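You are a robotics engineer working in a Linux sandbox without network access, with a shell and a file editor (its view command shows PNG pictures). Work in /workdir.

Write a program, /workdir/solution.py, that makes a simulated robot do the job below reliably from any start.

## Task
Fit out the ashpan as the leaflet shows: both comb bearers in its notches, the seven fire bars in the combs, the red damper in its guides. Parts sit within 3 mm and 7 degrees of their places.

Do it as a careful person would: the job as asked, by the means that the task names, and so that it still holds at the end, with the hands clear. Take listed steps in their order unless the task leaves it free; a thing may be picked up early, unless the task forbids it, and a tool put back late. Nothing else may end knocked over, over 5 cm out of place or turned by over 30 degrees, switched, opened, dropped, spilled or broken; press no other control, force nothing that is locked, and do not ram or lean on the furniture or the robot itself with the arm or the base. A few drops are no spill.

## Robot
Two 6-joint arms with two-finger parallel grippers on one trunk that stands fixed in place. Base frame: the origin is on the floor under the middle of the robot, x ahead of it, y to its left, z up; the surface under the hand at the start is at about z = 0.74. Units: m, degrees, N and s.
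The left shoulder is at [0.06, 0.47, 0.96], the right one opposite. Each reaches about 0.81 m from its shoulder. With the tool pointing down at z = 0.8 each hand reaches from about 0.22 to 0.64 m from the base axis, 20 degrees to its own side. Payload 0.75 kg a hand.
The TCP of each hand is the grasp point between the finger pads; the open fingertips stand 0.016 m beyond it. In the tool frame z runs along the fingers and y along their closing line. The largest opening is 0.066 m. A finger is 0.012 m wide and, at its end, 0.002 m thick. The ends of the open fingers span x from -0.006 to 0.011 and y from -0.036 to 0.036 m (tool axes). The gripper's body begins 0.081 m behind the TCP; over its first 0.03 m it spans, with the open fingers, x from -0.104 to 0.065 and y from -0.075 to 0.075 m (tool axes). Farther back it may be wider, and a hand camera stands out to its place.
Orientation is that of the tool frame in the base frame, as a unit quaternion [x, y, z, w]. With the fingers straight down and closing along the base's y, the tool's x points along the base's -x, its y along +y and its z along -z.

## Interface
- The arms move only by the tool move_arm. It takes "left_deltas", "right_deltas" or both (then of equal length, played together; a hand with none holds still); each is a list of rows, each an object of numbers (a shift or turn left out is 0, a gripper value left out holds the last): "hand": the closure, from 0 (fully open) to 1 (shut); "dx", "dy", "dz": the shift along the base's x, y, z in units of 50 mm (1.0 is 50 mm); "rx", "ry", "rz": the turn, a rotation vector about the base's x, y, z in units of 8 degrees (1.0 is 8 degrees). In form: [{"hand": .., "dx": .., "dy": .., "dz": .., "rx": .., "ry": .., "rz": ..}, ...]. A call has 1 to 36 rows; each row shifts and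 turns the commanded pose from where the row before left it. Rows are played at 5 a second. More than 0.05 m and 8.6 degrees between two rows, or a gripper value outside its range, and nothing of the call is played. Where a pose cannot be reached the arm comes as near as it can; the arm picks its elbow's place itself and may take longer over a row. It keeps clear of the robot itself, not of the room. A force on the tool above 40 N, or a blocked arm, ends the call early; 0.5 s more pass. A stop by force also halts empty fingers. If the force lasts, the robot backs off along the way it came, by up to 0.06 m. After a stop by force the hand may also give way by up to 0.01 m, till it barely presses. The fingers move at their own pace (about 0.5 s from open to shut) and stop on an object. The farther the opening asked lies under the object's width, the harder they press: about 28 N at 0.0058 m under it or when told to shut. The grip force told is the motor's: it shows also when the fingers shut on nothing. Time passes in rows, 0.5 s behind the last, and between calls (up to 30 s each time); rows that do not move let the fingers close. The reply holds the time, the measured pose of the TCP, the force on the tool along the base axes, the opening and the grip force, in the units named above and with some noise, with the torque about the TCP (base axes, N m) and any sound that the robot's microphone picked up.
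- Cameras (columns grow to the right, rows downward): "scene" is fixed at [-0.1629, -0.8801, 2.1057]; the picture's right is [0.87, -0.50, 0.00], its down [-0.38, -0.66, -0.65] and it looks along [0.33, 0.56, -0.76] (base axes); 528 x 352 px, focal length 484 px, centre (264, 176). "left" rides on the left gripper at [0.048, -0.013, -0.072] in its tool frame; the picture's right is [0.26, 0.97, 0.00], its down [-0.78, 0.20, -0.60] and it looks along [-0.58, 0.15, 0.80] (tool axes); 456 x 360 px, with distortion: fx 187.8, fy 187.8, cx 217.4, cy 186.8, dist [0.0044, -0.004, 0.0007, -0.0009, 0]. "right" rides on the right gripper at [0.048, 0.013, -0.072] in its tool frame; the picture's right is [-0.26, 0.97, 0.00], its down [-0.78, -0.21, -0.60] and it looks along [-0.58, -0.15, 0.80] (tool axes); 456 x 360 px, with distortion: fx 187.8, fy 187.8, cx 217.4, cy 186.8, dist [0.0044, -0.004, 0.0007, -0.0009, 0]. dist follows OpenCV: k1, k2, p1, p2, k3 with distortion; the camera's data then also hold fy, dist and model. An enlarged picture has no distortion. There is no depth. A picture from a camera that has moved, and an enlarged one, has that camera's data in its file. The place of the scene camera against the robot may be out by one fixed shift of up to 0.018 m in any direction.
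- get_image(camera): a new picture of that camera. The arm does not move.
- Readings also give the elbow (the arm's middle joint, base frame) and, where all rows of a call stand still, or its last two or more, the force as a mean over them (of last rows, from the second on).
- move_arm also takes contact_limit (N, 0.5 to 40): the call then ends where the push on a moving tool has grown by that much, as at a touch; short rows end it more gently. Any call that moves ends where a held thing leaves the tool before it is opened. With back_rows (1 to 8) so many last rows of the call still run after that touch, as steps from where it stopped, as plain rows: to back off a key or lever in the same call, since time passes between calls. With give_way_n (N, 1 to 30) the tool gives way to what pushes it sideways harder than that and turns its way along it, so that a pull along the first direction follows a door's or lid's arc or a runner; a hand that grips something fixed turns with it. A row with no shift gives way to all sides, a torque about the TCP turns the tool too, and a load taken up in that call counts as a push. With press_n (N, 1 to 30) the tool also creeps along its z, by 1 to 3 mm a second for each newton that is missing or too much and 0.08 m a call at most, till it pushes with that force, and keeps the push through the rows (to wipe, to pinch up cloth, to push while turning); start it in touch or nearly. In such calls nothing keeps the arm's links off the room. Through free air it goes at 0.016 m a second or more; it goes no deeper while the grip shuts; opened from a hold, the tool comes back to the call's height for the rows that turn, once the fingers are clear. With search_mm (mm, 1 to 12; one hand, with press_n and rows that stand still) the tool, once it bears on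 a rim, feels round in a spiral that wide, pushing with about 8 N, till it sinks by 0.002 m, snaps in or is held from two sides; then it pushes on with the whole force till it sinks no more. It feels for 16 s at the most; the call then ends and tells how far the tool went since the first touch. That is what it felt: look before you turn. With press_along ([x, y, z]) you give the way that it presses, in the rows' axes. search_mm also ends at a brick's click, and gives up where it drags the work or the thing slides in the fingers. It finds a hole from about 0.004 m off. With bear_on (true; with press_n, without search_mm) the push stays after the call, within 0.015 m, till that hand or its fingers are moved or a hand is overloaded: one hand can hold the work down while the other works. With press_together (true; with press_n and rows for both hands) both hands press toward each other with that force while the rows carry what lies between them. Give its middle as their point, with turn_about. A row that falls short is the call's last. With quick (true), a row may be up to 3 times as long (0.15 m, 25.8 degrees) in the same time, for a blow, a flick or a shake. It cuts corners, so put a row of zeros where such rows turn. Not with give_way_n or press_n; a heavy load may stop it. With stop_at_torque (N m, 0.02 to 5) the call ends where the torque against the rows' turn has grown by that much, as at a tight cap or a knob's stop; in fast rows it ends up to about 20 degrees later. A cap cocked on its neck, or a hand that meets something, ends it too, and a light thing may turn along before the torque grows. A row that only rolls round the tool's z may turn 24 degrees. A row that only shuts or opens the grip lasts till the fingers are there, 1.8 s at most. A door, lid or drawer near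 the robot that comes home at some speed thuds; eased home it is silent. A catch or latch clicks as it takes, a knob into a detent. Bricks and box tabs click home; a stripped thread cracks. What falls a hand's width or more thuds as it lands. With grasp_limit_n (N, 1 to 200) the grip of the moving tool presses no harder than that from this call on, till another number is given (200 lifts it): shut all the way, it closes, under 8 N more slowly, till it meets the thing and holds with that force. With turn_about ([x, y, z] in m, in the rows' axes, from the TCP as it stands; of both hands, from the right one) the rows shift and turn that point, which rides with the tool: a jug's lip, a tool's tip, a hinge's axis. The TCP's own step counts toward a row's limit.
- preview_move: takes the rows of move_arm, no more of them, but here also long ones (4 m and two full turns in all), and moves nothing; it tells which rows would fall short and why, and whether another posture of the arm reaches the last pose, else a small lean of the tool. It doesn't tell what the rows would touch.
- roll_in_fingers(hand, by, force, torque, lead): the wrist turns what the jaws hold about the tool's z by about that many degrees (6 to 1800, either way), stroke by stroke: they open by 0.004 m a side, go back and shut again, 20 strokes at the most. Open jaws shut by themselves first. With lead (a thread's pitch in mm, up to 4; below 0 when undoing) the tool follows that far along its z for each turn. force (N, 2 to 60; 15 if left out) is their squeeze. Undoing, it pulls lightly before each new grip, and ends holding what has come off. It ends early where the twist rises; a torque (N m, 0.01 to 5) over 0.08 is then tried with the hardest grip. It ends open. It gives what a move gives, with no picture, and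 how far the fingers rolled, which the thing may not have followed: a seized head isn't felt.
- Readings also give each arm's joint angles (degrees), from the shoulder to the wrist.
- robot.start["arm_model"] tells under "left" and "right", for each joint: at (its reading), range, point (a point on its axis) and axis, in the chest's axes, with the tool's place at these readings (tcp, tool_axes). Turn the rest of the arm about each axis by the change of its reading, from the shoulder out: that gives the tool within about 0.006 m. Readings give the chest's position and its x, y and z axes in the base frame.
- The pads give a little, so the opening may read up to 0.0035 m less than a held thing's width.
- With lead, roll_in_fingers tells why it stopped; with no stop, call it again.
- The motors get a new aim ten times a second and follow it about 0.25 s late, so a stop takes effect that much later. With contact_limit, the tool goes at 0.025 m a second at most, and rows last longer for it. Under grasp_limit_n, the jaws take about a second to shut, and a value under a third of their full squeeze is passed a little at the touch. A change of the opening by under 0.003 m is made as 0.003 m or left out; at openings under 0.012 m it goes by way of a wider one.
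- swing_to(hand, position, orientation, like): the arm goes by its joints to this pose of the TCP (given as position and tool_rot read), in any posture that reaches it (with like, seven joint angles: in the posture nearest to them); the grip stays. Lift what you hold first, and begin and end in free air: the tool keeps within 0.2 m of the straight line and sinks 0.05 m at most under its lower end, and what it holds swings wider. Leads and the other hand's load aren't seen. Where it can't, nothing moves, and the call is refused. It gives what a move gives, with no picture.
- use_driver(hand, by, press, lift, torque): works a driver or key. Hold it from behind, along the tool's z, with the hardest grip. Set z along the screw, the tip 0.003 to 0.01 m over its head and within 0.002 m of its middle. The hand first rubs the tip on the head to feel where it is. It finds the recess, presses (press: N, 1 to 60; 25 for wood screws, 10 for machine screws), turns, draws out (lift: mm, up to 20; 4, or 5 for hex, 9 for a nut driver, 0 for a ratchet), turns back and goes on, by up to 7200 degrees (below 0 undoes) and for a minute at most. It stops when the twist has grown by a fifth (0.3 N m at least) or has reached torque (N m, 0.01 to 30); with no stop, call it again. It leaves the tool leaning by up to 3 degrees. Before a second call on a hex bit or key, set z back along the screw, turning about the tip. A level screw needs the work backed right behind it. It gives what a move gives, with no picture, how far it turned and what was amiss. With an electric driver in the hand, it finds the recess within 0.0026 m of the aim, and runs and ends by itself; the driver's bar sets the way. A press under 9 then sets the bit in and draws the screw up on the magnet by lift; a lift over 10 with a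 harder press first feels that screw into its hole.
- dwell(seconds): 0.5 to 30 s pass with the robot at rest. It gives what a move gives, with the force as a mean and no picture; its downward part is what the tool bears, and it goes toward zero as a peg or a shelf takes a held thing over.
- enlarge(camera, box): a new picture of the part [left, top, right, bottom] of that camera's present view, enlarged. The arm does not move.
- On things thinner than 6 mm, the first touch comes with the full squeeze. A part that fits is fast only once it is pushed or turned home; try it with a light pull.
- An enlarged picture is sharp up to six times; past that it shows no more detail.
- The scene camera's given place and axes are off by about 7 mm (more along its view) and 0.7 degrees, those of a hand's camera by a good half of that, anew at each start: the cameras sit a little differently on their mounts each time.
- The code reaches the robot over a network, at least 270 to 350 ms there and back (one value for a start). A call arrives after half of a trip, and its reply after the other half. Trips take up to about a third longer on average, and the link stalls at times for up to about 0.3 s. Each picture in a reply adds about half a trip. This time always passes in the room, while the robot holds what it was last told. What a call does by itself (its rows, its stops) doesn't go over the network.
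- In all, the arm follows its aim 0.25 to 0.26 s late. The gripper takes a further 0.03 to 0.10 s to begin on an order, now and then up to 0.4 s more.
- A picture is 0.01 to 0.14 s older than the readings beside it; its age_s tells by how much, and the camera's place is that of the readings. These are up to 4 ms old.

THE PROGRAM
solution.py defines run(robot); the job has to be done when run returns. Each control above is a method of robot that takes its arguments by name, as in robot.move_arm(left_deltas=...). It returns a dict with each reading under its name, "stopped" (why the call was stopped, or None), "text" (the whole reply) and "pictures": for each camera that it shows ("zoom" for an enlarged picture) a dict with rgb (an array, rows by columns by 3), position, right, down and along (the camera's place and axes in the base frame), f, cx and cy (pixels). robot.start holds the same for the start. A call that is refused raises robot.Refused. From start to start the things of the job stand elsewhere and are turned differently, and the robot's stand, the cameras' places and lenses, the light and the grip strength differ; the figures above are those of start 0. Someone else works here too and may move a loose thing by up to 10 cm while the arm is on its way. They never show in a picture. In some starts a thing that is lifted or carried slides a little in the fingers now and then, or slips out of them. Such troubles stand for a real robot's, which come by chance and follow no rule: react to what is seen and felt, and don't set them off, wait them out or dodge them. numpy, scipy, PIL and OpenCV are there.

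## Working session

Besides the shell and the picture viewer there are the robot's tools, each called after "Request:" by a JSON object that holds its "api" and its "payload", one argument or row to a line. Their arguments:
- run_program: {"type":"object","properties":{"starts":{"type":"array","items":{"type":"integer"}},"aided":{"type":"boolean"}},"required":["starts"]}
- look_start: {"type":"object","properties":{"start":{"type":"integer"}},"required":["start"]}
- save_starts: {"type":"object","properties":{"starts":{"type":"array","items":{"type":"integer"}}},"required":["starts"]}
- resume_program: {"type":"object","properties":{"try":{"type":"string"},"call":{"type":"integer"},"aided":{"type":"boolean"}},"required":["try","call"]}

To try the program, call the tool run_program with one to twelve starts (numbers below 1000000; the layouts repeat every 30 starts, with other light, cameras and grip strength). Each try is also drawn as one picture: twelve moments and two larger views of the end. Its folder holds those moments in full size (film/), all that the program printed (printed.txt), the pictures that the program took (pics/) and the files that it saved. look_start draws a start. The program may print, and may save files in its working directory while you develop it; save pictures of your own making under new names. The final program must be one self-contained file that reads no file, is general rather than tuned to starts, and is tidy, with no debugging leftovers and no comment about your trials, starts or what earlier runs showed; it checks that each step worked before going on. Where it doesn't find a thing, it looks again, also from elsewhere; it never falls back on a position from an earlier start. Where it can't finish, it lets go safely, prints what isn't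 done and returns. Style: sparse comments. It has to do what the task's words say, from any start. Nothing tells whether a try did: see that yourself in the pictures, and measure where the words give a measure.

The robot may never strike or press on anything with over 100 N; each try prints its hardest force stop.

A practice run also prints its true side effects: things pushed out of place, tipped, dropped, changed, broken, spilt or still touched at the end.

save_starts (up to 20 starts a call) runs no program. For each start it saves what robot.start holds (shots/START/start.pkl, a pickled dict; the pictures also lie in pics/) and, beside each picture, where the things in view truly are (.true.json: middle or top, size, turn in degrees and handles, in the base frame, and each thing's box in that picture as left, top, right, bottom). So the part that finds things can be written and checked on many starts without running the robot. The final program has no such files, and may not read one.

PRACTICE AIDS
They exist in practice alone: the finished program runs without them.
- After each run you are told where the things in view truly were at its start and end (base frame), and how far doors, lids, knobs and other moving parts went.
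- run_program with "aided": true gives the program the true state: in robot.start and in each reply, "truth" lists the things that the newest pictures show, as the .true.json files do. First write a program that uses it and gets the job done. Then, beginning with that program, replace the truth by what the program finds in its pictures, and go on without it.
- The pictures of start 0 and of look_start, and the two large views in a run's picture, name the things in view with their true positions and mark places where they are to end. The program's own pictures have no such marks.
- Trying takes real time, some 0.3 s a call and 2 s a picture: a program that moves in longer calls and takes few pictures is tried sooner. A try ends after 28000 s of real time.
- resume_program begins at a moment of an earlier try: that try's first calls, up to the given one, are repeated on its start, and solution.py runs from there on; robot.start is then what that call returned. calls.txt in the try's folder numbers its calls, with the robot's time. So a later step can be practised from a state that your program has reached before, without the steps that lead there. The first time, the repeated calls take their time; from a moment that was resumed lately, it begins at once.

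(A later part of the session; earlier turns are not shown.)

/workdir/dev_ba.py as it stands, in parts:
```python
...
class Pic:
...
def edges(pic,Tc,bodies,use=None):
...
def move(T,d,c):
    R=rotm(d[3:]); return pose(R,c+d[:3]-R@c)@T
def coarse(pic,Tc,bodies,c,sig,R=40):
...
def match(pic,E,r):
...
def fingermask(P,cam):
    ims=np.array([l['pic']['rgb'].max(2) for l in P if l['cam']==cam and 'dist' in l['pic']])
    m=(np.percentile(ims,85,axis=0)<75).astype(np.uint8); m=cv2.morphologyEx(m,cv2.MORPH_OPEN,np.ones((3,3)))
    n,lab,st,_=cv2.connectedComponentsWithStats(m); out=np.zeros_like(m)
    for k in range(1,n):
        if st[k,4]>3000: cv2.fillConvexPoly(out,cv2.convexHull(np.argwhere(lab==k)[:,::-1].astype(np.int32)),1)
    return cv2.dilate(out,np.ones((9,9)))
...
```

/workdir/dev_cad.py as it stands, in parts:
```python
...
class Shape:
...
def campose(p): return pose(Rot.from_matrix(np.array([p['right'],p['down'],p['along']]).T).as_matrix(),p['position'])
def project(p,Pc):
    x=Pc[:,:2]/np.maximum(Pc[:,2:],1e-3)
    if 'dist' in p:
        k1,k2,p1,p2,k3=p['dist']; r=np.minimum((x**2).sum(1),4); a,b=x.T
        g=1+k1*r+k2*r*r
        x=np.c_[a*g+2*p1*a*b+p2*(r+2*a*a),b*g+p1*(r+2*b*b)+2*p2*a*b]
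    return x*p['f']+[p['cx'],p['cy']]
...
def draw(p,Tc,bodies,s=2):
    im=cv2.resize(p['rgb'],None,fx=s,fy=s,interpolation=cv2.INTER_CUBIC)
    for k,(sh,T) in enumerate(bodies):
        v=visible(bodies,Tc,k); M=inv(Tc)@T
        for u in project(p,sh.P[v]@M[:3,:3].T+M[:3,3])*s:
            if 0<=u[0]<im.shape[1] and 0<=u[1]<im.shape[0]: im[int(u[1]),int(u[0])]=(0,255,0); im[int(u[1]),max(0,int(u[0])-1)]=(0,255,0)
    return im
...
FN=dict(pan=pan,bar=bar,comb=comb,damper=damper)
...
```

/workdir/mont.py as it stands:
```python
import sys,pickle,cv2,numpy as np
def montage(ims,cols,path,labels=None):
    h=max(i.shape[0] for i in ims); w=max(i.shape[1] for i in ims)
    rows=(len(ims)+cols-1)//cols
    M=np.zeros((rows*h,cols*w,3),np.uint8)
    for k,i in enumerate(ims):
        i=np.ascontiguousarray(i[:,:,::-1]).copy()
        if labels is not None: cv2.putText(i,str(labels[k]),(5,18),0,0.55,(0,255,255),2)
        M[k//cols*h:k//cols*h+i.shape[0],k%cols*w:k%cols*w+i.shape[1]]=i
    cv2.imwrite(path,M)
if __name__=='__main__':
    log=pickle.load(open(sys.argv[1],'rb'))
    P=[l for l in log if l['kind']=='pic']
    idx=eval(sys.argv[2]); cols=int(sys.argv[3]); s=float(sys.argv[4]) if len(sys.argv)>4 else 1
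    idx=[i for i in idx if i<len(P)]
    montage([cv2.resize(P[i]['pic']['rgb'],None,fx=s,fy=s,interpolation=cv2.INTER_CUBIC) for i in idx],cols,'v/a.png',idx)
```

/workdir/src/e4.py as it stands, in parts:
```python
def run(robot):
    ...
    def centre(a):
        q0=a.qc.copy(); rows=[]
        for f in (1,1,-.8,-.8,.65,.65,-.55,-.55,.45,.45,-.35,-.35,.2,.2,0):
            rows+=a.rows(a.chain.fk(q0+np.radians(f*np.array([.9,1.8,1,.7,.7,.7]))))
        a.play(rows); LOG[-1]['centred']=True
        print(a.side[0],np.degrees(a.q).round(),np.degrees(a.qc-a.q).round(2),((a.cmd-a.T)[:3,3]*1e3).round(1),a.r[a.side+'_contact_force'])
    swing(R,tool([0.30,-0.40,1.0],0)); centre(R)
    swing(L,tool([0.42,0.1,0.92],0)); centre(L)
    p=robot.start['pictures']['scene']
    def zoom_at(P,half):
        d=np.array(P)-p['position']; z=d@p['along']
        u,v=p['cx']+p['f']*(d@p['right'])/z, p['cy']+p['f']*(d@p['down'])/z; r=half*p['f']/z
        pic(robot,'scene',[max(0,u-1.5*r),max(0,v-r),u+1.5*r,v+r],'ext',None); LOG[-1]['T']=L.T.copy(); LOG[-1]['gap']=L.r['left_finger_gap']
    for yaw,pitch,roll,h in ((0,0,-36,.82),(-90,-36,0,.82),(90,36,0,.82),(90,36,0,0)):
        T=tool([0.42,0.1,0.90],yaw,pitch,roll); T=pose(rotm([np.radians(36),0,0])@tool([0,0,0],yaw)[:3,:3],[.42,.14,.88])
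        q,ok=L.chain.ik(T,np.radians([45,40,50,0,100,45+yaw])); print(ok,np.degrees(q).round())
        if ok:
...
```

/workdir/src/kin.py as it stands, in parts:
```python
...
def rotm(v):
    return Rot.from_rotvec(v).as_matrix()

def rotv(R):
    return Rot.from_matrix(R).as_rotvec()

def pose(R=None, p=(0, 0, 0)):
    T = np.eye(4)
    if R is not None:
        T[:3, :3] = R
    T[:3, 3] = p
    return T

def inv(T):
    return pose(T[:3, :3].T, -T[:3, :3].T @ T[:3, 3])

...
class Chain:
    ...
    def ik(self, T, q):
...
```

View /workdir/v/a.png

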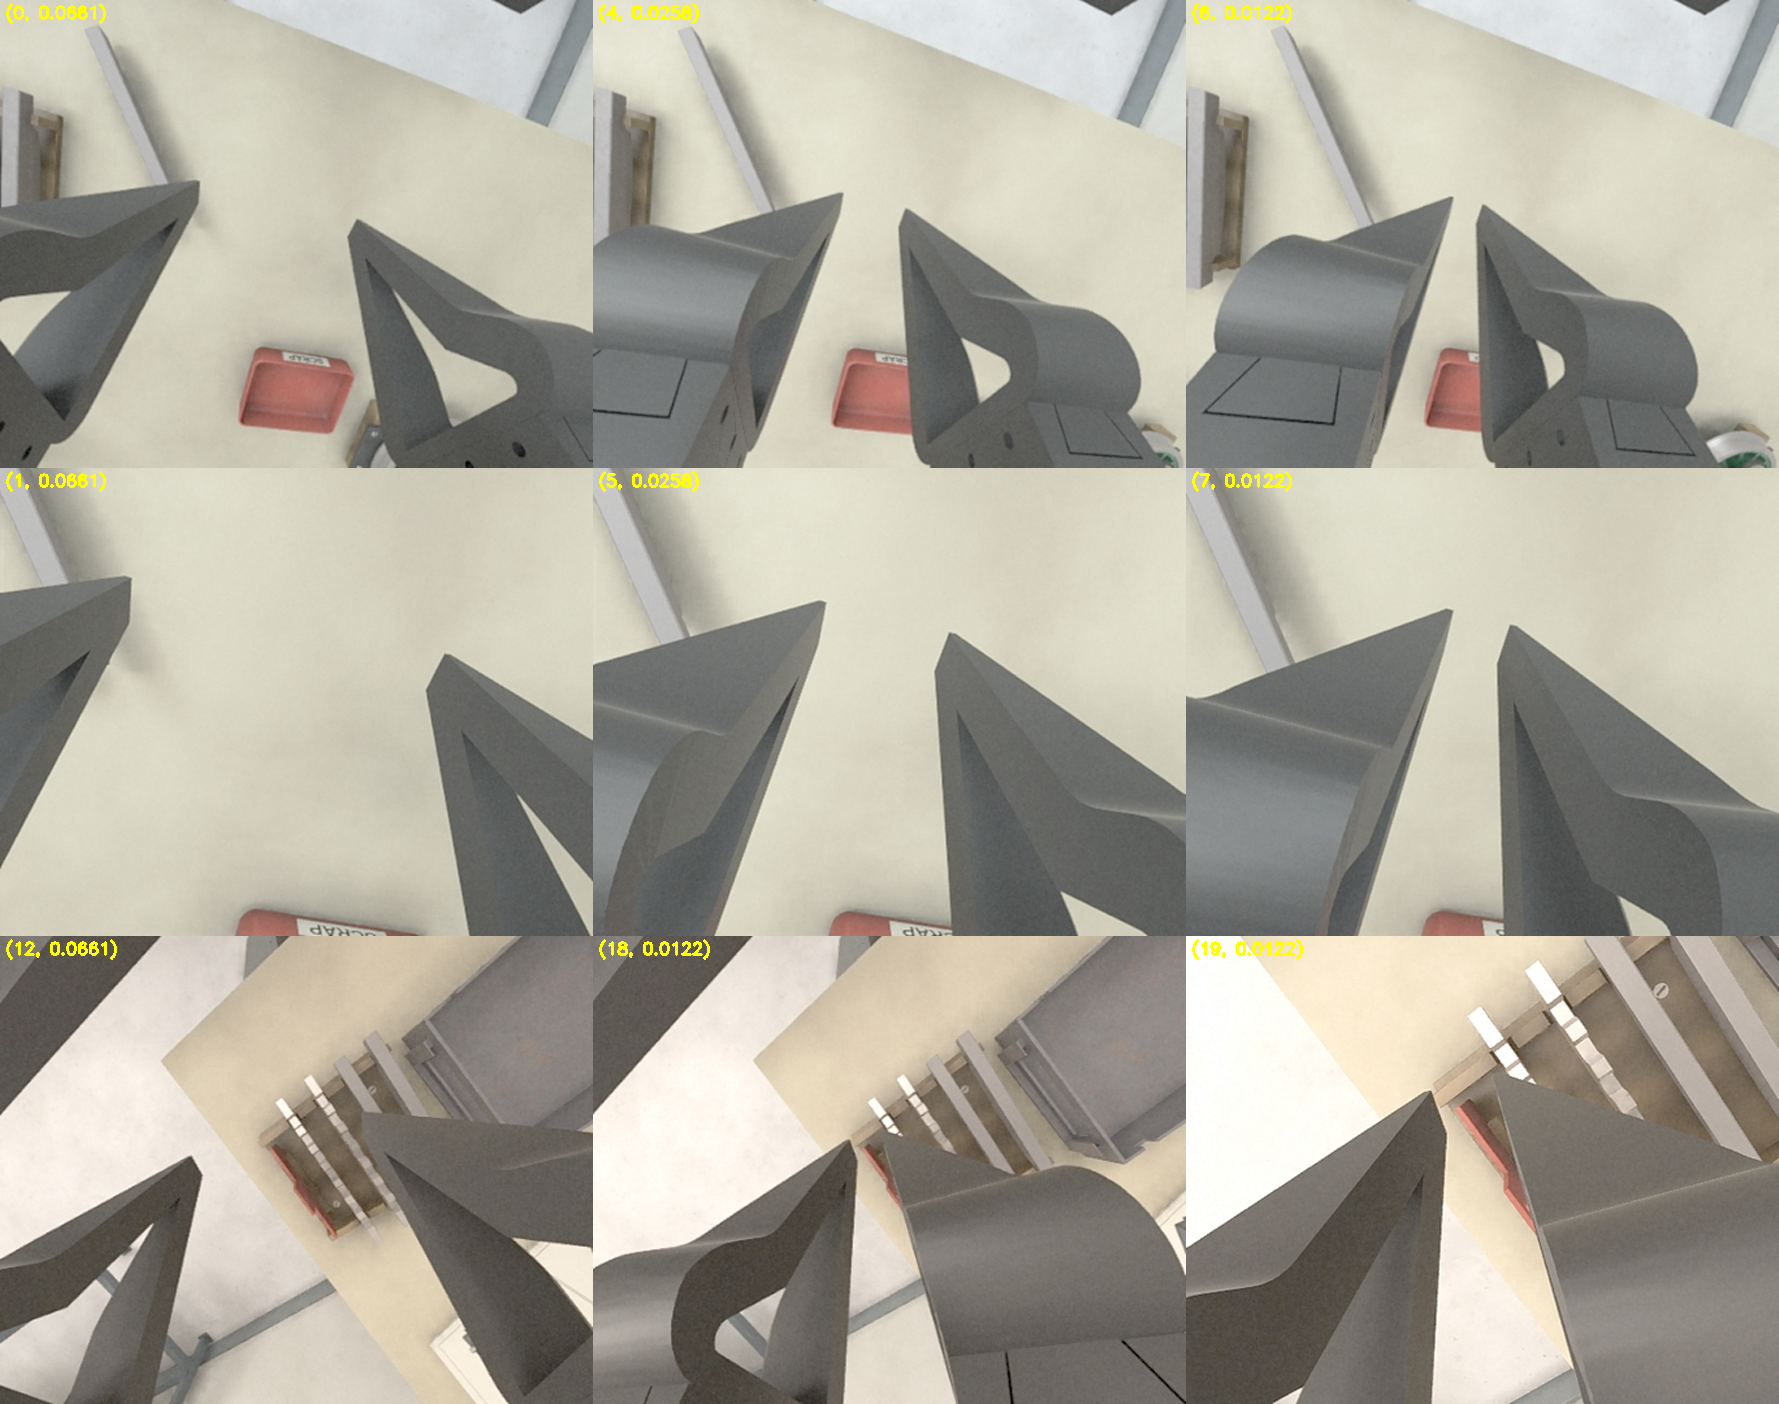

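```bash
cd /workdir && cat > fing1.py <<'E'
from dev_cad import *
from scipy.optimize import least_squares
np.set_printoptions(precision=2,suppress=True,linewidth=200)
log=pickle.load(open('runs/008_start4/log.pkl','rb'))
P=[l for l in log if l['kind']=='pic']
st=log[0]['start']
for k,v in st['arm_model']['right'].items(): print(k,np.array(v).round(4).tolist())
obs={0:{-1:dict(A=(198,181),B=(199,202),C=(180,217),F=(68,420)),1:dict(A=(357,220),B=(348,237),C=(366,258),F=(408,451),E=(465,310),G=(445,348),H=(518,392),K=(549,418))},
4:{-1:dict(A=(249,194),B=(246,214),C=(235,232),E=(195,258),K=(138,362)),1:dict(A=(313,209),B=(306,227),C=(317,246),F=(332,443),E=(385,296),G=(369,332),E2=(442,304),H=(416,378),K=(436,399),K2=(540,414))},
6:{-1:dict(A=(266,198),E=(232,264),E2=(136,241),K=(205,372),K2=(32,354)),1:dict(A=(297,205),B=(291,223),C=(299,241),F=(306,440),E=(352,291),E2=(414,300),G=(338,326),H=(378,372),K=(397,394),K2=(503,408))}}
names=sorted({k for o in obs.values() for s in o.values() for k in s})
inner=dict.fromkeys('ABCFEGHK')
Tc0=inv(P[0]['T'])@campose(P[0]['pic']); print(Tc0[:3]*[1,1,1,1e3])
def res(x):
    Tc=pose(rotm(x[3:6])@Tc0[:3,:3],Tc0[:3,3]+x[:3]/1e3); r=[]
    X=dict(zip(names,x[6:].reshape(-1,3)))
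    for i,o in obs.items():
        for s,d in o.items():
            for k,u in d.items():
                p=X[k]/1e3*[1,s,1]+[0,s*P[i]['gap']/2,0]
                r+=list(project(P[i]['pic'],((p-Tc[:3,3])@Tc[:3,:3])[None])[0]-np.array(u)/1.3)
    r+=list(x[:3]/4)+list(x[3:6]/.007)+[(X['A'][2]+X['B'][2])/2*5-16*5,X['A'][1]*3,X['B'][1]*3,(X['A'][0]+X['B'][0])*.5-2.5]
    return r
x0=np.r_[np.zeros(6),np.tile([0,0,-10.],len(names))]
s=least_squares(res,x0); print(s.x[:3],np.degrees(s.x[3:6]),np.std(s.fun))
for k,v in zip(names,s.x[6:].reshape(-1,3)): print(k,v)
E
python3 fing1.py; python3 - <<'E'
import pickle,cv2,numpy as np,sys
sys.path.insert(0,'/workdir')
from mont import montage
log=pickle.load(open('/workdir/runs/008_start4/log.pkl','rb'))
P=[l for l in log if l['kind']=='pic']
log=pickle.load(open('/workdir/runs/009_start4/log.pkl','rb'))
Q=[l for l in log if l['kind']=='pic']
g=lambda im:(255*(im/255.)**.5).astype(np.uint8)
montage([g(p['pic']['rgb']) for p in [p for p in P if p['tag']=='ext']+[p for p in Q if p['tag']=='ext']],3,'/workdir/v/a.png')
E
```

```text
at [50.13, 6.98, 0.0, 82.96, 0.09, 91.32, 49.84]
range [[-175.0, 175.0], [-104.0, 70.0], [0.0, 0.0], [2.0, 178.0], [-175.0, 175.0], [-105.0, 126.0], [-175.0, 175.0]]
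point [[0.06, -0.47, -0.048], [0.06, -0.47, 0.0], [0.06, -0.47, 0.0], [0.1213, -0.3966, 0.2905], [0.2495, -0.2432, 0.2907], [0.3136, -0.1664, 0.2908], [0.312, -0.1681, 0.1861]]
axis [[0.0, 0.0, 1.0], [-0.7675, 0.6411, 0.0], [0.0, 0.0, 0.0], [-0.7675, 0.6411, 0.0], [0.6411, 0.7675, 0.001], [-0.7675, 0.6411, 0.0016], [-0.0153, -0.0158, -0.9998]]Traceback (most recent call last):
  File "/workdir/fing1.py", line 7, in <module>
    for k,v in st['arm_model']['right'].items(): print(k,np.array(v).round(4).tolist())
                                                         ~~~~~~~~~~~~~~~~~^^^
numpy._core._exceptions._UFuncOutputCastingError: Cannot cast ufunc 'multiply' output from dtype('float64') to dtype('bool') with casting rule 'same_kind'
```

View /workdir/v/a.png

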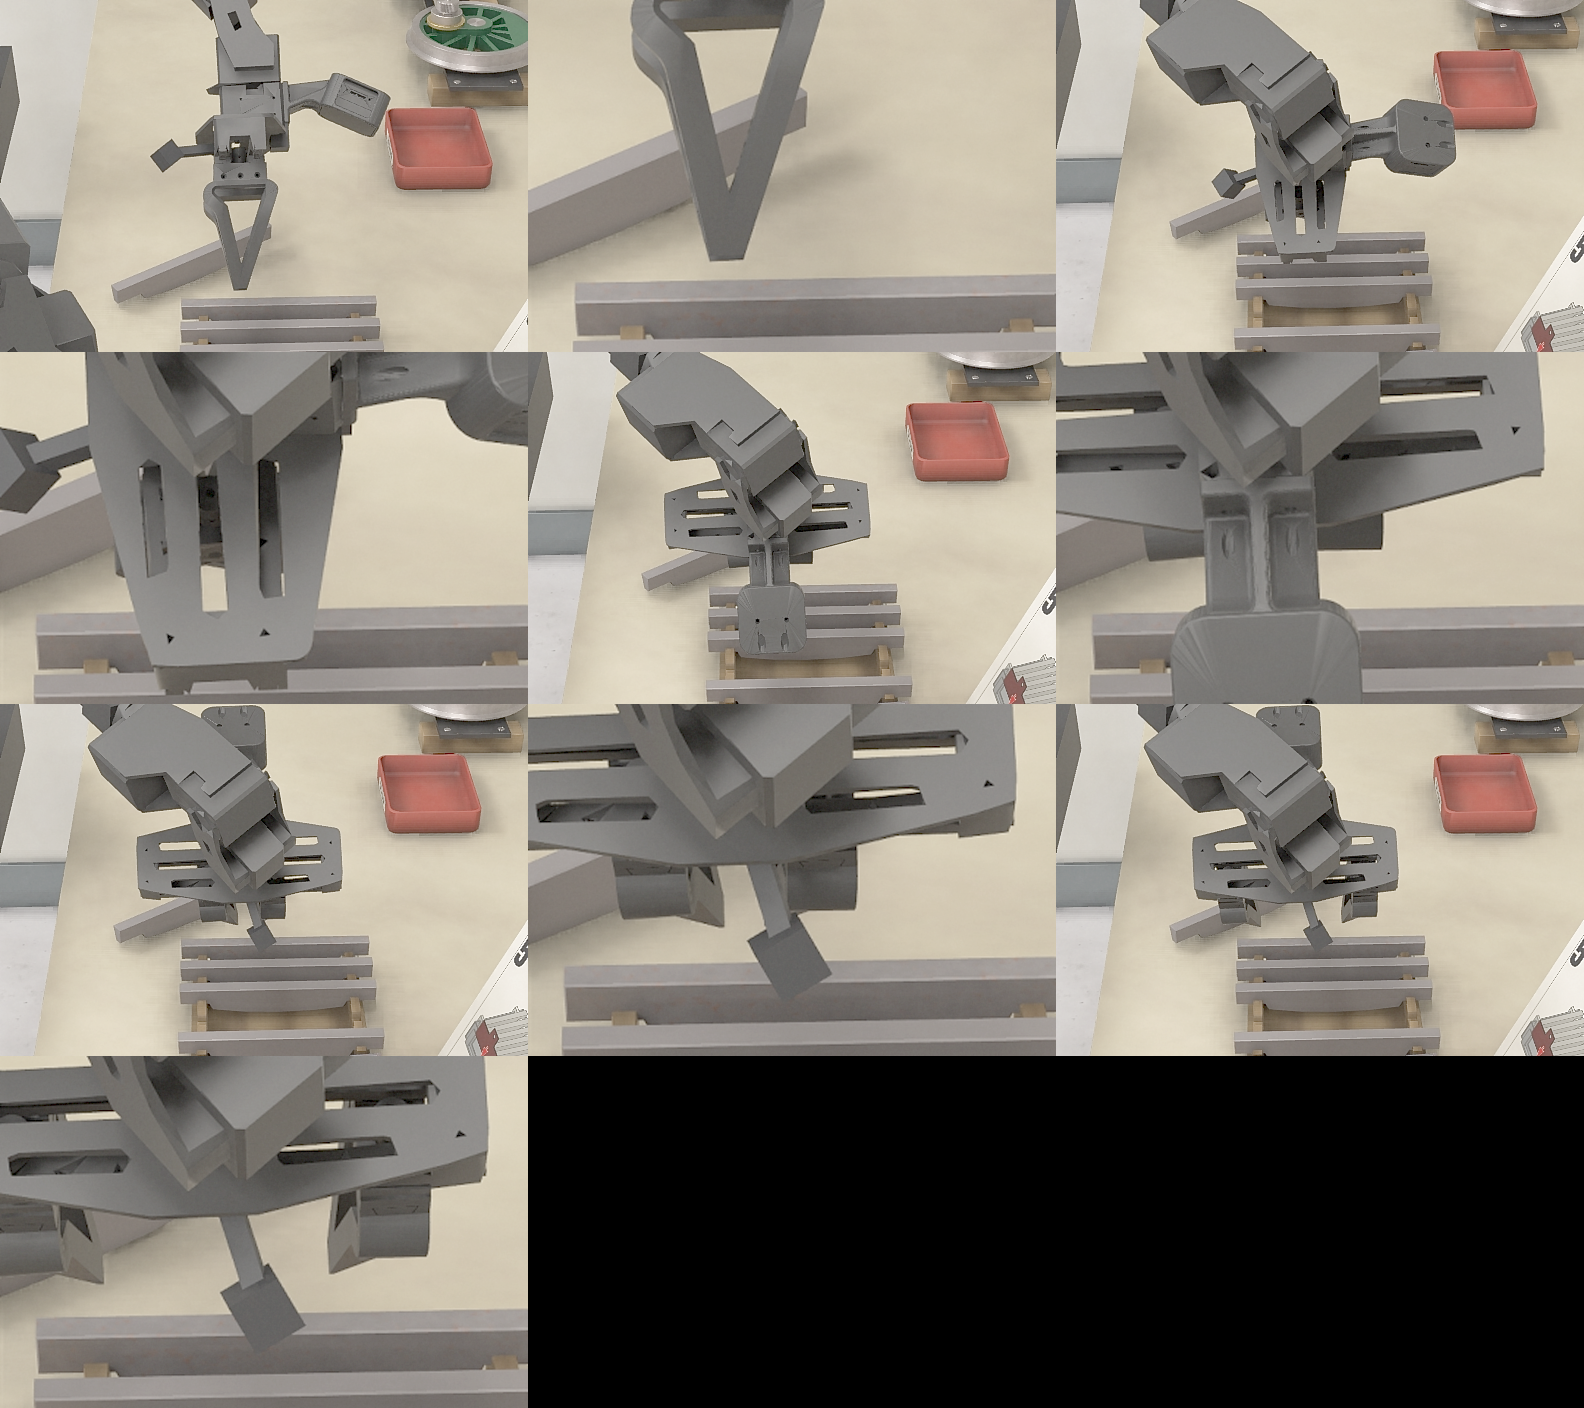

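```bash
cd /workdir && sed -i "s/print(k,np.array(v).round(4).tolist())/print(k,v if k not in ('at','range','point','axis') else '')/" fing1.py && python3 fing1.py
```

```text
at 
range 
point 
axis 
slides [False, False, False, False, False, False, False]
tcp [0.3106, -0.1696, 0.0911]
tool_axes [[-0.9999, -0.0041, 0.0146], [-0.0043, 0.9999, -0.0157], [-0.0145, -0.0158, -0.9998]]
[[  0.26  -0.78  -0.58  48.03]
 [  0.97   0.21   0.15 -12.43]
 [  0.    -0.6    0.8  -72.11]]
[ 3.14  1.16 -1.75] [ 0.06  0.03 -0.01] 0.99448207826973
A [ 6.88  0.32 16.  ]
B [-2.27  0.06 16.01]
C [ 0.34  2.17 -0.89]
E [ 18.22   6.68 -38.74]
E2 [ 13.86  27.05 -33.  ]
F [-15.52   5.39 -55.64]
G [  9.28   6.31 -42.06]
H [ 17.13   7.07 -55.09]
K [ 19.44   7.04 -59.26]
K2 [ 19.12  25.37 -59.34]
```

```bash
cd /workdir && cat > cal1.py <<'E'
from dev_ba import *
np.set_printoptions(precision=2,suppress=True,linewidth=200)
views,W,Pm=pickle.load(open('ba2.pkl','rb'))
Pm.update(rL=80,ccz=1,cc=.3,cs2=6.6)
S={k:Shape(f(Pm)) for k,f in FN.items()}; B=[(S[k],T) for k,T in W]
print(Pm)
D=[]
for v in views[:-1]:
    l=v['l']; D.append(dict(side=l['cam'],q=l['q'],T=l['T'],C0=v['pics'][0].T0,C=v['E']@v['pics'][0].T0,H=None,sc=1))
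log=pickle.load(open('runs/009_start4/log.pkl','rb'))
P=[l for l in log if l['kind']=='pic' and l['tag']=='cal']
fm=fingermask(P,'right'); ims=[]
for l in P:
    pic=Pic(l['pic'],fm==0); c=l['T'][:3,3]
    Tc,sc=coarse(pic,pic.T0,B,c,np.r_[[.006]*3,[.04]*3]); Tc,sc=coarse(pic,Tc,B,c,np.r_[[.002]*3,[.012]*3],20)
    for r in (4,3,2,1.5,1.5):
        E=edges(pic,Tc,B); off,w=match(pic,E,r); J=-np.c_[E['g'],np.cross(E['Pw']-c,E['g'])]
        H=J.T@(J*w[:,None]); Tc=move(Tc,np.linalg.solve(H,J.T@(w*off)),c)
    Ed=Tc@inv(pic.T0)
    print(np.degrees(l['q']).round(),round(sc,2),((Ed@l['T'])[:3,3]-c)*1e3,np.degrees(rotv(Ed[:3,:3])),np.sqrt(np.diag(np.linalg.inv(H)))*[1e3,1e3,1e3,57,57,57])
    D.append(dict(side='right',q=l['q'],T=l['T'],C0=pic.T0,C=Tc,H=H,sc=sc)); ims.append(draw(pic.p,Tc,B,1))
pickle.dump((D,W,Pm,{k:v for k,v in log[0]['start'].items() if k!='pictures'}),open('cal1.pkl','wb'))
montage(ims[:12],4,'v/a.png',range(99))
E
time python3 cal1.py
```

```text
{'W': np.float64(80.9705096087983), 'Lh': np.float64(90.96316098999716), 't': np.float64(2.7485212904579233), 'H': np.float64(50.03746219155064), 'fl': np.float64(3.1244495588596535), 'ny': np.float64(64.95479801118982), 'nw': np.float64(4.778306589465023), 'nd': np.float64(10.097927381058888), 'nc': np.float64(1.3591767849689866), 'ncz': np.float64(1.6841140075880987), 'tf': np.float64(2.8223501100695265), 'wx': np.float64(48.232843509983184), 'wz0': np.float64(11.993064195113407), 'wz1': np.float64(38.624638489550904), 'gx0': np.float64(51.10939125394357), 'gx1': np.float64(57.77147213386322), 'gx2': np.float64(66.07977303384664), 'gy1': np.float64(4.662339606591311), 'gy2': np.float64(7.082413321237138), 'gz': np.float64(42.735078517700885), 'sill': np.float64(3.4824476251730263), 'bl': np.float64(85.03100544045711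), 'bw': np.float64(5.922850565214064), 'bw2': np.float64(1.938154041578465), 'bh': np.float64(15.210841728620782), 'bx0': np.float64(59.95028693012019), 'bx1': np.float64(56.911907421171065), 'bz1': np.float64(22.436753001306723), 'bz': 28, 'cl': np.float64(88.02123402798942), 'ct': np.float64(3.861662354748719), 'cH': 25, 'cz': np.float64(14.688084708982123), 'cx0': np.float64(76.84377331714134), 'cx1': np.float64(72.56615540280569), 'cp': np.float64(21.01885486120026), 'cs': np.float64(4.47494611050146), 'cd': np.float64(9.026570477782553), 'cc': 0.3, 'ccz': 1, 'dl': np.float64(56.83621381573733), 'dt': np.float64(1.423711548555129), 'dh': np.float64(44.1191611049569), 'dH': 68, 'dx': np.float64(15.91696138663715), 'dc': np.float64(4.107507325329754), 'rW': np.float64(75.93874104163199), 'rL': 80, 'rb': np.float64(7.985788582525029), 'rx0': np.float64(62.18234009247223), 'rx1': np.float64(69.98705115367999), 'rH': np.float64(27.903642631584923), 'rs': np.float64(21.68224227213787), 'rw': np.float64(4.336485115819226), 'rc': np.float64(2.2890094760743906), 'rl': np.float64(77.98326929772206), 'kx': np.float64(40.0), 'ky0': np.float64(2.5), 'ky1': np.float64(10.0), 'kH': np.float64(20.0), 'rw2': np.float64(5.0), 'rs2': np.float64(35.0), 'cs2': 6.6, 'gz2': np.float64(44.0)}
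[  36.   11.  119.  -24.   43. -109.] 0.41 [-3.    5.23 -3.12] [ 1.71 -2.51 -1.06] [0.3  0.16 0.26 0.09 0.14 0.05]
[ 31.  36.  78.   7. 100.  12.] 0.4 [-4.81  4.31 -8.09] [-0.19 -1.51 -1.95] [0.46 0.4  0.44 0.19 0.22 0.07]
[ 45.  42.  65. -17.  86. -56.] 0.39 [-4.19  4.61 -6.06] [ 0.73 -2.41 -1.2 ] [0.24 0.12 0.12 0.04 0.11 0.04]
[ 49.  30.  85.  12.  48. 149.] 0.39 [-0.62  6.26 -2.52] [ 2.49 -1.81 -2.22] [0.3  0.22 0.15 0.06 0.11 0.05]
[  41.   55.   38.   10.   98. -131.] 0.47 [-5.25  3.34 -6.32] [ 0.51 -2.93 -2.22] [0.25 0.12 0.1  0.03 0.12 0.04]
[ 40.  44.  62.  -4.  90. 163.] 0.36 [-3.42  1.47 -5.43] [ 2.29 -3.53 -1.33] [0.38 0.14 0.19 0.09 0.15 0.09]
[ 53.  50.  43.  -3.  92. -47.] 0.48 [-4.68  6.94 -5.24] [ 0.67 -1.74 -1.85] [0.3  0.28 0.28 0.06 0.13 0.06]
[ 33.  22.  93.  -6.  70. 122.] 0.4 [ 0.06  2.78 -4.75] [ 2.26 -2.61 -1.6 ] [0.52 0.42 0.19 0.2  0.22 0.07]
[ 42.  31.  87. -24.  75. -58.] 0.47 [-3.61  4.35 -6.11] [ 0.91 -2.38 -0.89] [0.26 0.15 0.12 0.08 0.14 0.04]
[ 47.   2. 117. -13.  63. -83.] 0.39 [-3.73  5.56 -3.67] [ 1.18 -2.18 -1.4 ] [0.44 0.41 0.55 0.13 0.16 0.07]
[ 57.  40.  61.   2.  74. -23.] 0.46 [-4.99  9.45 -4.34] [ 0.89 -1.08 -2.06] [0.22 0.34 0.58 0.1  0.12 0.09]
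[ 49.  29.  81.  12.  65. -65.] 0.45 [-4.45  7.82 -4.25] [ 0.36 -1.69 -2.26] [0.31 0.58 0.83 0.16 0.17 0.08]
[48. 18. 94.  6. 71. 74.] 0.33 [-1.25  9.49 -5.  ] [ 1.47 -1.1  -2.2 ] [0.41 0.48 0.3  0.11 0.15 0.07]
[ 43.   6. 112.  10.  62. -80.] 0.46 [-4.14  6.45 -3.3 ] [ 0.16 -1.99 -2.11] [0.53 0.35 0.99 0.15 0.21 0.07]
[ 48.  49.  43.  -3.  95. 152.] 0.42 [-2.03  3.68 -6.23] [ 2.27 -2.61 -1.72] [0.66 0.47 0.16 0.14 0.23 0.07]
[ 31.  10. 119.  22.  59.  63.] 0.36 [ 0.03  4.52 -5.51] [ 0.74 -1.31 -2.44] [0.32 0.39 0.41 0.14 0.19 0.07]
[  54.   38.   71.  -19.   60. -120.] 0.43 [-3.63  5.98 -3.32] [ 2.23 -2.37 -1.06] [0.22 0.17 0.09 0.04 0.09 0.05]
[54. 44. 55. -1. 84. 97.] 0.41 [-1.21  7.77 -5.34] [ 2.44 -1.18 -1.92] [0.35 0.27 0.32 0.08 0.16 0.06]
[42. 29. 77.  0. 70. -6.] 0.46 [-2.43  7.73 -3.76] [ 0.99 -1.22 -1.86] [0.34 0.22 0.25 0.08 0.15 0.03]
[  53.   17.  110.  -27.   45. -108.] 0.34 [-4.72  6.97 -3.5 ] [ 2.33 -1.99 -0.88] [0.2  0.13 0.14 0.04 0.1  0.04]
[ 57.  42.  63.  -0.  77. -38.] 0.47 [-5.5   8.37 -5.4 ] [ 0.81 -1.54 -1.95] [0.17 0.38 0.53 0.09 0.11 0.08]
[54. 32. 80. -1. 82. -5.] 0.36 [-4.93  7.71 -6.63] [ 0.8  -1.41 -1.89] [0.21 0.22 0.2  0.04 0.08 0.04]
real	0m10.817s
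user	0m16.912s
sys	0m0.702s
```

View /workdir/v/a.png

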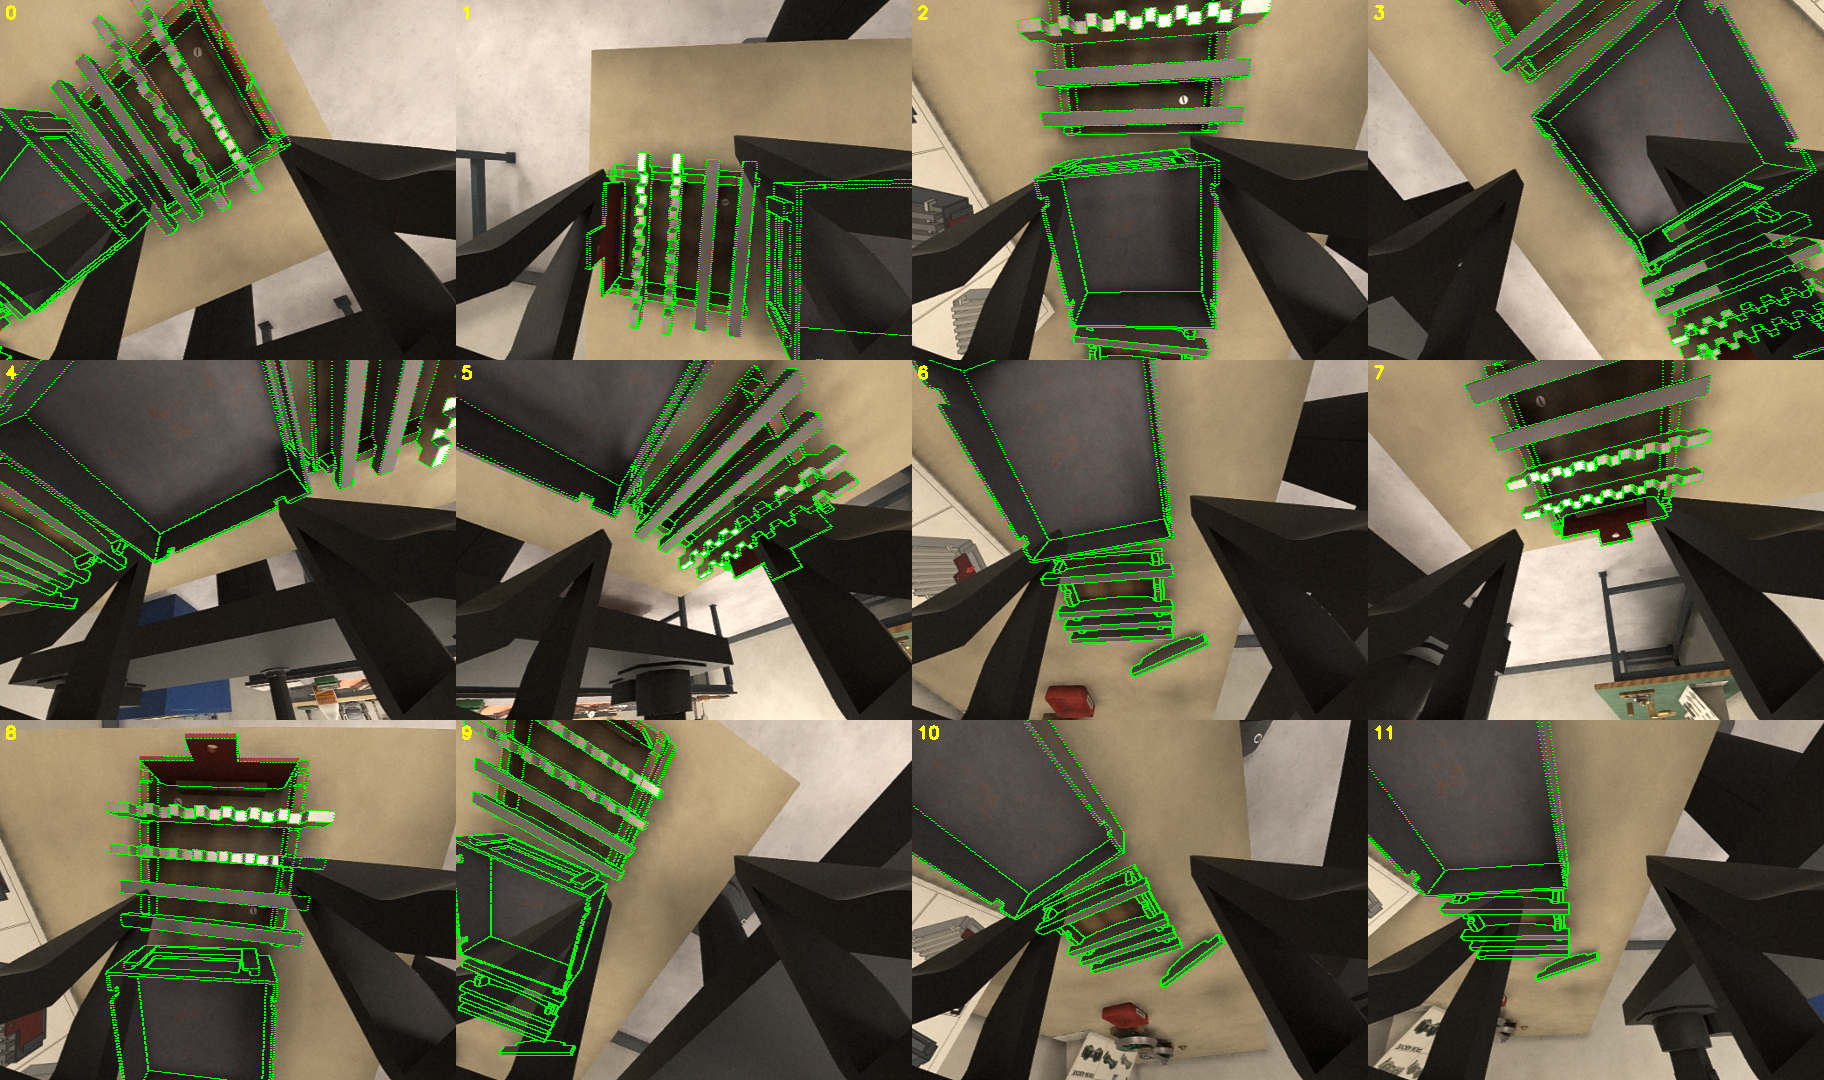

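```bash
cd /workdir && cat > cal2.py <<'E'
from dev_cad import *
from scipy.optimize import least_squares
np.set_printoptions(precision=2,suppress=True,linewidth=200)
D,W,Pm,st=pickle.load(open('cal1.pkl','rb'))
ch={s:Chain(st['arm_model'][s],pose(np.array(st['chest axes']).T, st['chest position'])) for s in('left','right')}
def frames(c,q):
    Rs=Rot.from_rotvec(c.axis*(q-c.at)[:,None]).as_matrix(); R,p,ax,pt=np.eye(3),np.zeros(3),[],[]
    for i in range(6):
        ax.append(R@c.axis[i]); pt.append(R@c.point[i]+p); p=p+R@(c.point[i]-Rs[i]@c.point[i]); R=R@Rs[i]
    return np.array(ax),np.array(pt),pose(R,p)@c.home
def grav(c,q):
    ax,pt,T=frames(c,q)
    ms=[(2,.93,pt[1]+.7*(pt[2]-pt[1])),(3,.8,pt[2]+.5*(pt[4]-pt[2])),(5,.4,(pt[4]+pt[5])/2),(6,.75,T[:3,3]+T[:3,:3]@[-.012,0,-.11])]
    return np.array([sum(np.cross(p-pt[j],[0,0,-9.81*m])@ax[j] for k,m,p in ms if j<k) for j in range(6)])
for side in ('right',):
  d=[x for x in D if x['side']==side]; c=ch[side]
  for x in d:
    x['q']=c.ik(x['T'],x['q'])[0]; x['g']=grav(c,x['q']); x['M']=inv(x['T'])@x['C0']
  print(len(d),np.array([x['g'] for x in d]).std(0),np.array([x['g'] for x in d]).mean(0))
  for name,use in dict(off='o',offg='og',offgb='ogb',offgs='ogs',offgbs='ogbs',offgc='ogc',all='ogbscl').items():
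    def model(p,x):
        dq=p[6:12].copy()
        if 'g' in use: dq+=p[12:18]*x['g']
        if 's' in use: dq+=p[24:30]*(x['q']-np.radians([45,30,80,0,70,0]))
        if 'c' in use: dq+=p[30:36]*np.sin(x['q'])+p[36:42]*np.cos(x['q'])
        ax,pt,T=frames(c,x['q']+dq)
        if 'l' in use: T[:3,3]+=p[42]*(pt[2]-pt[1])+p[43]*(pt[4]-pt[2])+p[44]*(pt[5]-pt[4])
        if 'b' in use: T=pose(rotm(p[21:24]),p[18:21]+pt[1]-rotm(p[21:24])@pt[1])@T
        return T@x['M']@pose(rotm(p[3:6]),p[:3])
    sig=np.r_[[.004]*3,[.007]*3,[.03]*6,[.003,.003,.005,.02,.02,.02],[.002]*3,[.005]*3,[.01]*6,[.01]*12,[.005]*3]
    def err(p):
        out=[]
        for x in d:
            Ed=x['C']@inv(model(p,x)); cc=x['T'][:3,3]-[0,0,.06]
            out.append(np.r_[Ed[:3,:3]@cc+Ed[:3,3]-cc,rotv(Ed[:3,:3])])
        return np.array(out)
    s=least_squares(lambda z:np.r_[(err(z*sig)/np.r_[[.0004]*3,[.002]*3]).ravel(),z],np.zeros(len(sig))); p=s.x*sig
    e=err(p); print(name,'rms mm',e[:,:3].std(0)*1e3,'deg',np.degrees(e[:,3:].std(0)),'cost',round(s.cost))
    print('   mount',p[:3]*1e3,np.degrees(p[3:6]),'off',np.degrees(p[6:12]),'flex',np.degrees(p[12:18]),'base',p[18:21]*1e3,np.degrees(p[21:24]),'scale%',p[24:30]*100)
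    if 'c' in use: print('   sin',np.degrees(p[30:36]),np.degrees(p[36:42]),p[42:]*100)
E
time python3 cal2.py
```

```text
35 [0.   1.65 0.34 0.17 0.14 0.  ] [ 0.    9.1   4.13 -0.01 -0.01  0.  ]
off rms mm [0.83 1.68 1.24] deg [0.22 0.19 0.12] cost 821
   mount [ 2.3  -1.36  4.43] [ 0.91 -0.21  0.15] off [ 0.72 -0.94  1.48 -0.25 -2.75  2.39] flex [0. 0. 0. 0. 0. 0.] base [0. 0. 0.] [0. 0. 0.] scale% [0. 0. 0. 0. 0. 0.]
offg rms mm [0.57 1.63 0.43] deg [0.3  0.21 0.09] cost 617
   mount [ 2.29 -1.88  5.4 ] [ 0.91 -0.2   0.15] off [ 0.72 -2.12  1.71 -0.25 -2.74  2.39] flex [-0.    0.1  -0.02  0.49 -0.13 -0.05] base [0. 0. 0.] [0. 0. 0.] scale% [0. 0. 0. 0. 0. 0.]
offgb rms mm [0.23 0.32 0.31] deg [0.15 0.11 0.07] cost 99
   mount [ 1.98 -1.7   5.24] [ 0.96 -0.08  0.05] off [-0.05  0.63 -0.27 -0.21 -2.44  1.8 ] flex [-0.   -0.01 -0.01  0.07  0.04 -0.01] base [-10.19   0.16   2.88] [ 0.03 -0.25 -0.  ] scale% [0. 0. 0. 0. 0. 0.]
offgs rms mm [0.76 1.19 0.49] deg [0.27 0.22 0.15] cost 500
   mount [ 2.22 -2.26  5.78] [ 0.96 -0.19  0.13] off [ 0.75 -2.36  2.9  -0.26 -2.75  2.41] flex [-0.    0.12 -0.29 -0.02 -0.44 -0.1 ] base [ 0. -0.  0.] [ 0. -0. -0.] scale% [ 0.91 -0.96 -1.05 -0.49 -1.02  0.01]
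offgbs rms mm [0.22 0.32 0.29] deg [0.15 0.11 0.06] cost 96
   mount [ 1.97 -1.63  5.13] [ 0.97 -0.09  0.05] off [-0.05  0.65 -0.66 -0.2  -2.42  1.8 ] flex [ 0.    0.    0.04 -0.08 -0.08 -0.07] base [-10.63  -0.27   3.11] [ 0.   -0.22 -0.  ] scale% [-0.19 -0.07  0.18 -0.13 -0.01 -0.01]
offgc rms mm [0.64 1.17 0.49] deg [0.27 0.22 0.14] cost 471
   mount [ 2.22 -2.36  5.98] [ 0.97 -0.19  0.13] off [-0.46 -3.21  2.86 -0.69 -2.39  2.41] flex [-0.    0.11 -0.15 -0.16 -0.72 -0.14] base [ 0. -0. -0.] [-0.  0. -0.] scale% [-0. -0. -0.  0. -0.  0.]
   sin [ 1.11  0.02 -0.67 -0.4  -0.6   0.02] [0.64 1.07 0.53 0.43 0.56 0.07] [0. 0. 0.]
all rms mm [0.23 0.31 0.26] deg [0.14 0.11 0.05] cost 91
   mount [ 1.97 -1.55  5.02] [ 0.97 -0.09  0.06] off [-0.08  0.18 -0.57 -0.26 -2.29  1.81] flex [ 0.    0.03  0.08 -0.14 -0.12 -0.03] base [-10.22   0.15   3.14] [ 0.   -0.19 -0.  ] scale% [-0.01 -0.02 -0.14 -0.09  0.18 -0.07]
   sin [-0.01 -0.06 -0.24 -0.05 -0.14  0.07] [ 0.07  0.24 -0.3   0.03  0.07  0.02] [-0.14 -0.14  0.08]
real	0m13.225s
user	0m17.268s
sys	0m0.095s
```

```bash
cd /workdir && sed -i "s/for side in ('right',):/for side in ('right','left'):/; s/dict(off='o',offg='og',offgb='ogb',offgs='ogs',offgbs='ogbs',offgc='ogc',all='ogbscl')/dict(b='ob',gb='ogb')/; s/\[.002\]\*3,\[.005\]\*3,\[.01\]\*6/[.01]*3,[.005]*3,[.01]*6/" cal2.py && python3 cal2.py; python3 - <<'E'
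import pickle,numpy as np
for i in range(0,30,3):
    s=pickle.load(open(f'/workdir/shots/{i}/start.pkl','rb')); print(i,s['chest position'],s['chest axes'],s['arm_model']['left']['point'][1],s['arm_model']['right']['point'][1])
print([k for k in s])
E
```

```text
35 [0.   1.65 0.34 0.17 0.14 0.  ] [ 0.    9.1   4.13 -0.01 -0.01  0.  ]
b rms mm [0.22 0.32 0.31] deg [0.15 0.12 0.07] cost 87
   mount [ 1.98 -1.59  5.1 ] [ 0.97 -0.08  0.05] off [-0.07  0.46 -0.28 -0.23 -2.42  1.79] flex [ 0. -0.  0.  0. -0. -0.] base [-10.25   0.38   2.45] [ 0.01 -0.2  -0.  ] scale% [0. 0. 0. 0. 0. 0.]
gb rms mm [0.24 0.31 0.31] deg [0.14 0.11 0.07] cost 85
   mount [ 1.98 -1.8   5.39] [ 0.96 -0.08  0.05] off [-0.07  0.78 -0.36 -0.21 -2.45  1.78] flex [ 0.   -0.01  0.    0.08  0.08 -0.01] base [-10.53   0.15   3.38] [ 0.05 -0.26 -0.  ] scale% [0. 0. 0. 0. 0. 0.]
5 [0.   2.35 0.95 0.2  0.2  0.  ] [ 0.    7.81  3.69  0.05 -0.12  0.  ]
b rms mm [3.64 1.85 1.1 ] deg [0.84 0.4  1.51] cost 894
   mount [  3.32 -10.01  -1.86] [-0.25  0.23 -0.05] off [ 1.49  1.69 -0.89 -1.7  -2.21  1.89] flex [ 0. -0.  0. -0. -0.  0.] base [-0.39  7.98  8.49] [-0.98 -0.37 -0.04] scale% [ 0. -0. -0. -0. -0.  0.]
gb rms mm [1.67 2.59 1.96] deg [0.69 0.34 1.07] cost 594
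   mount [ -0.56  -1.47 -19.95] [ 0.03 -0.85 -0.81] off [ 0.99  0.61 -3.9  -2.89 -2.8   2.53] flex [-0.   -0.15  1.62  2.35 -0.93  0.22] base [ 13.15  -3.41 -13.12] [-1.15 -0.65 -0.03] scale% [ 0.  0. -0.  0.  0. -0.]
0 [0.0, 0.0002, 0.9599] [[1.0, 0.0, 0.0], [0.0, 1.0, 0.0], [0.0, 0.0, 1.0]] [0.06, 0.47, 0.0] [0.06, -0.47, 0.0]
3 [-0.0, -0.0002, 0.96] [[1.0, 0.0, 0.0], [0.0, 1.0, 0.0], [0.0, 0.0, 1.0]] [0.06, 0.47, 0.0] [0.06, -0.47, 0.0]
6 [-0.0, -0.0002, 0.96] [[1.0, 0.0004, 0.0], [-0.0004, 1.0, 0.0], [0.0, 0.0, 1.0]] [0.06, 0.47, 0.0] [0.06, -0.47, 0.0]
9 [-0.0, -0.0001, 0.96] [[1.0, 0.0, 0.0], [0.0, 1.0, 0.0], [0.0, 0.0, 1.0]] [0.06, 0.47, 0.0] [0.06, -0.47, 0.0]
12 [0.0, -0.0, 0.96] [[1.0, 0.0, 0.0], [0.0, 1.0, 0.0], [0.0, 0.0, 1.0]] [0.06, 0.47, 0.0] [0.06, -0.47, 0.0]
15 [-0.0001, 0.0001, 0.96] [[1.0, 0.0, 0.0], [0.0, 1.0, 0.0], [0.0, 0.0, 1.0]] [0.06, 0.47, 0.0] [0.06, -0.47, 0.0]
18 [0.0, -0.0001, 0.9599] [[1.0, 0.0, 0.0], [0.0, 1.0, 0.0], [0.0, 0.0, 1.0]] [0.06, 0.47, 0.0] [0.06, -0.47, 0.0]
21 [-0.0, 0.0, 0.96] [[1.0, 0.0004, 0.0], [-0.0004, 1.0, 0.0], [0.0, 0.0, 1.0]] [0.06, 0.47, 0.0] [0.06, -0.47, 0.0]
24 [-0.0, -0.0, 0.9601] [[1.0, 0.0, 0.0], [0.0, 1.0, 0.0], [0.0, 0.0, 1.0]] [0.06, 0.47, 0.0] [0.06, -0.47, 0.0]
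27 [0.0001, -0.0001, 0.96] [[1.0, 0.0004, 0.0], [-0.0004, 1.0, 0.0], [0.0, 0.0, 1.0]] [0.06, 0.47, 0.0] [0.06, -0.47, 0.0]
['stopped', 'text', 'time', 'left_position', 'left_tool_rot', 'left_contact_force', 'left_torque', 'left_finger_gap', 'left_grasp_force', 'left_joint angles', 'left_elbow', 'right_position', 'right_tool_rot', 'right_contact_force', 'right_torque', 'right_finger_gap', 'right_grasp_force', 'right_joint angles', 'right_elbow', 'chest position', 'chest axes', 'pictures', 'arm_model']
```

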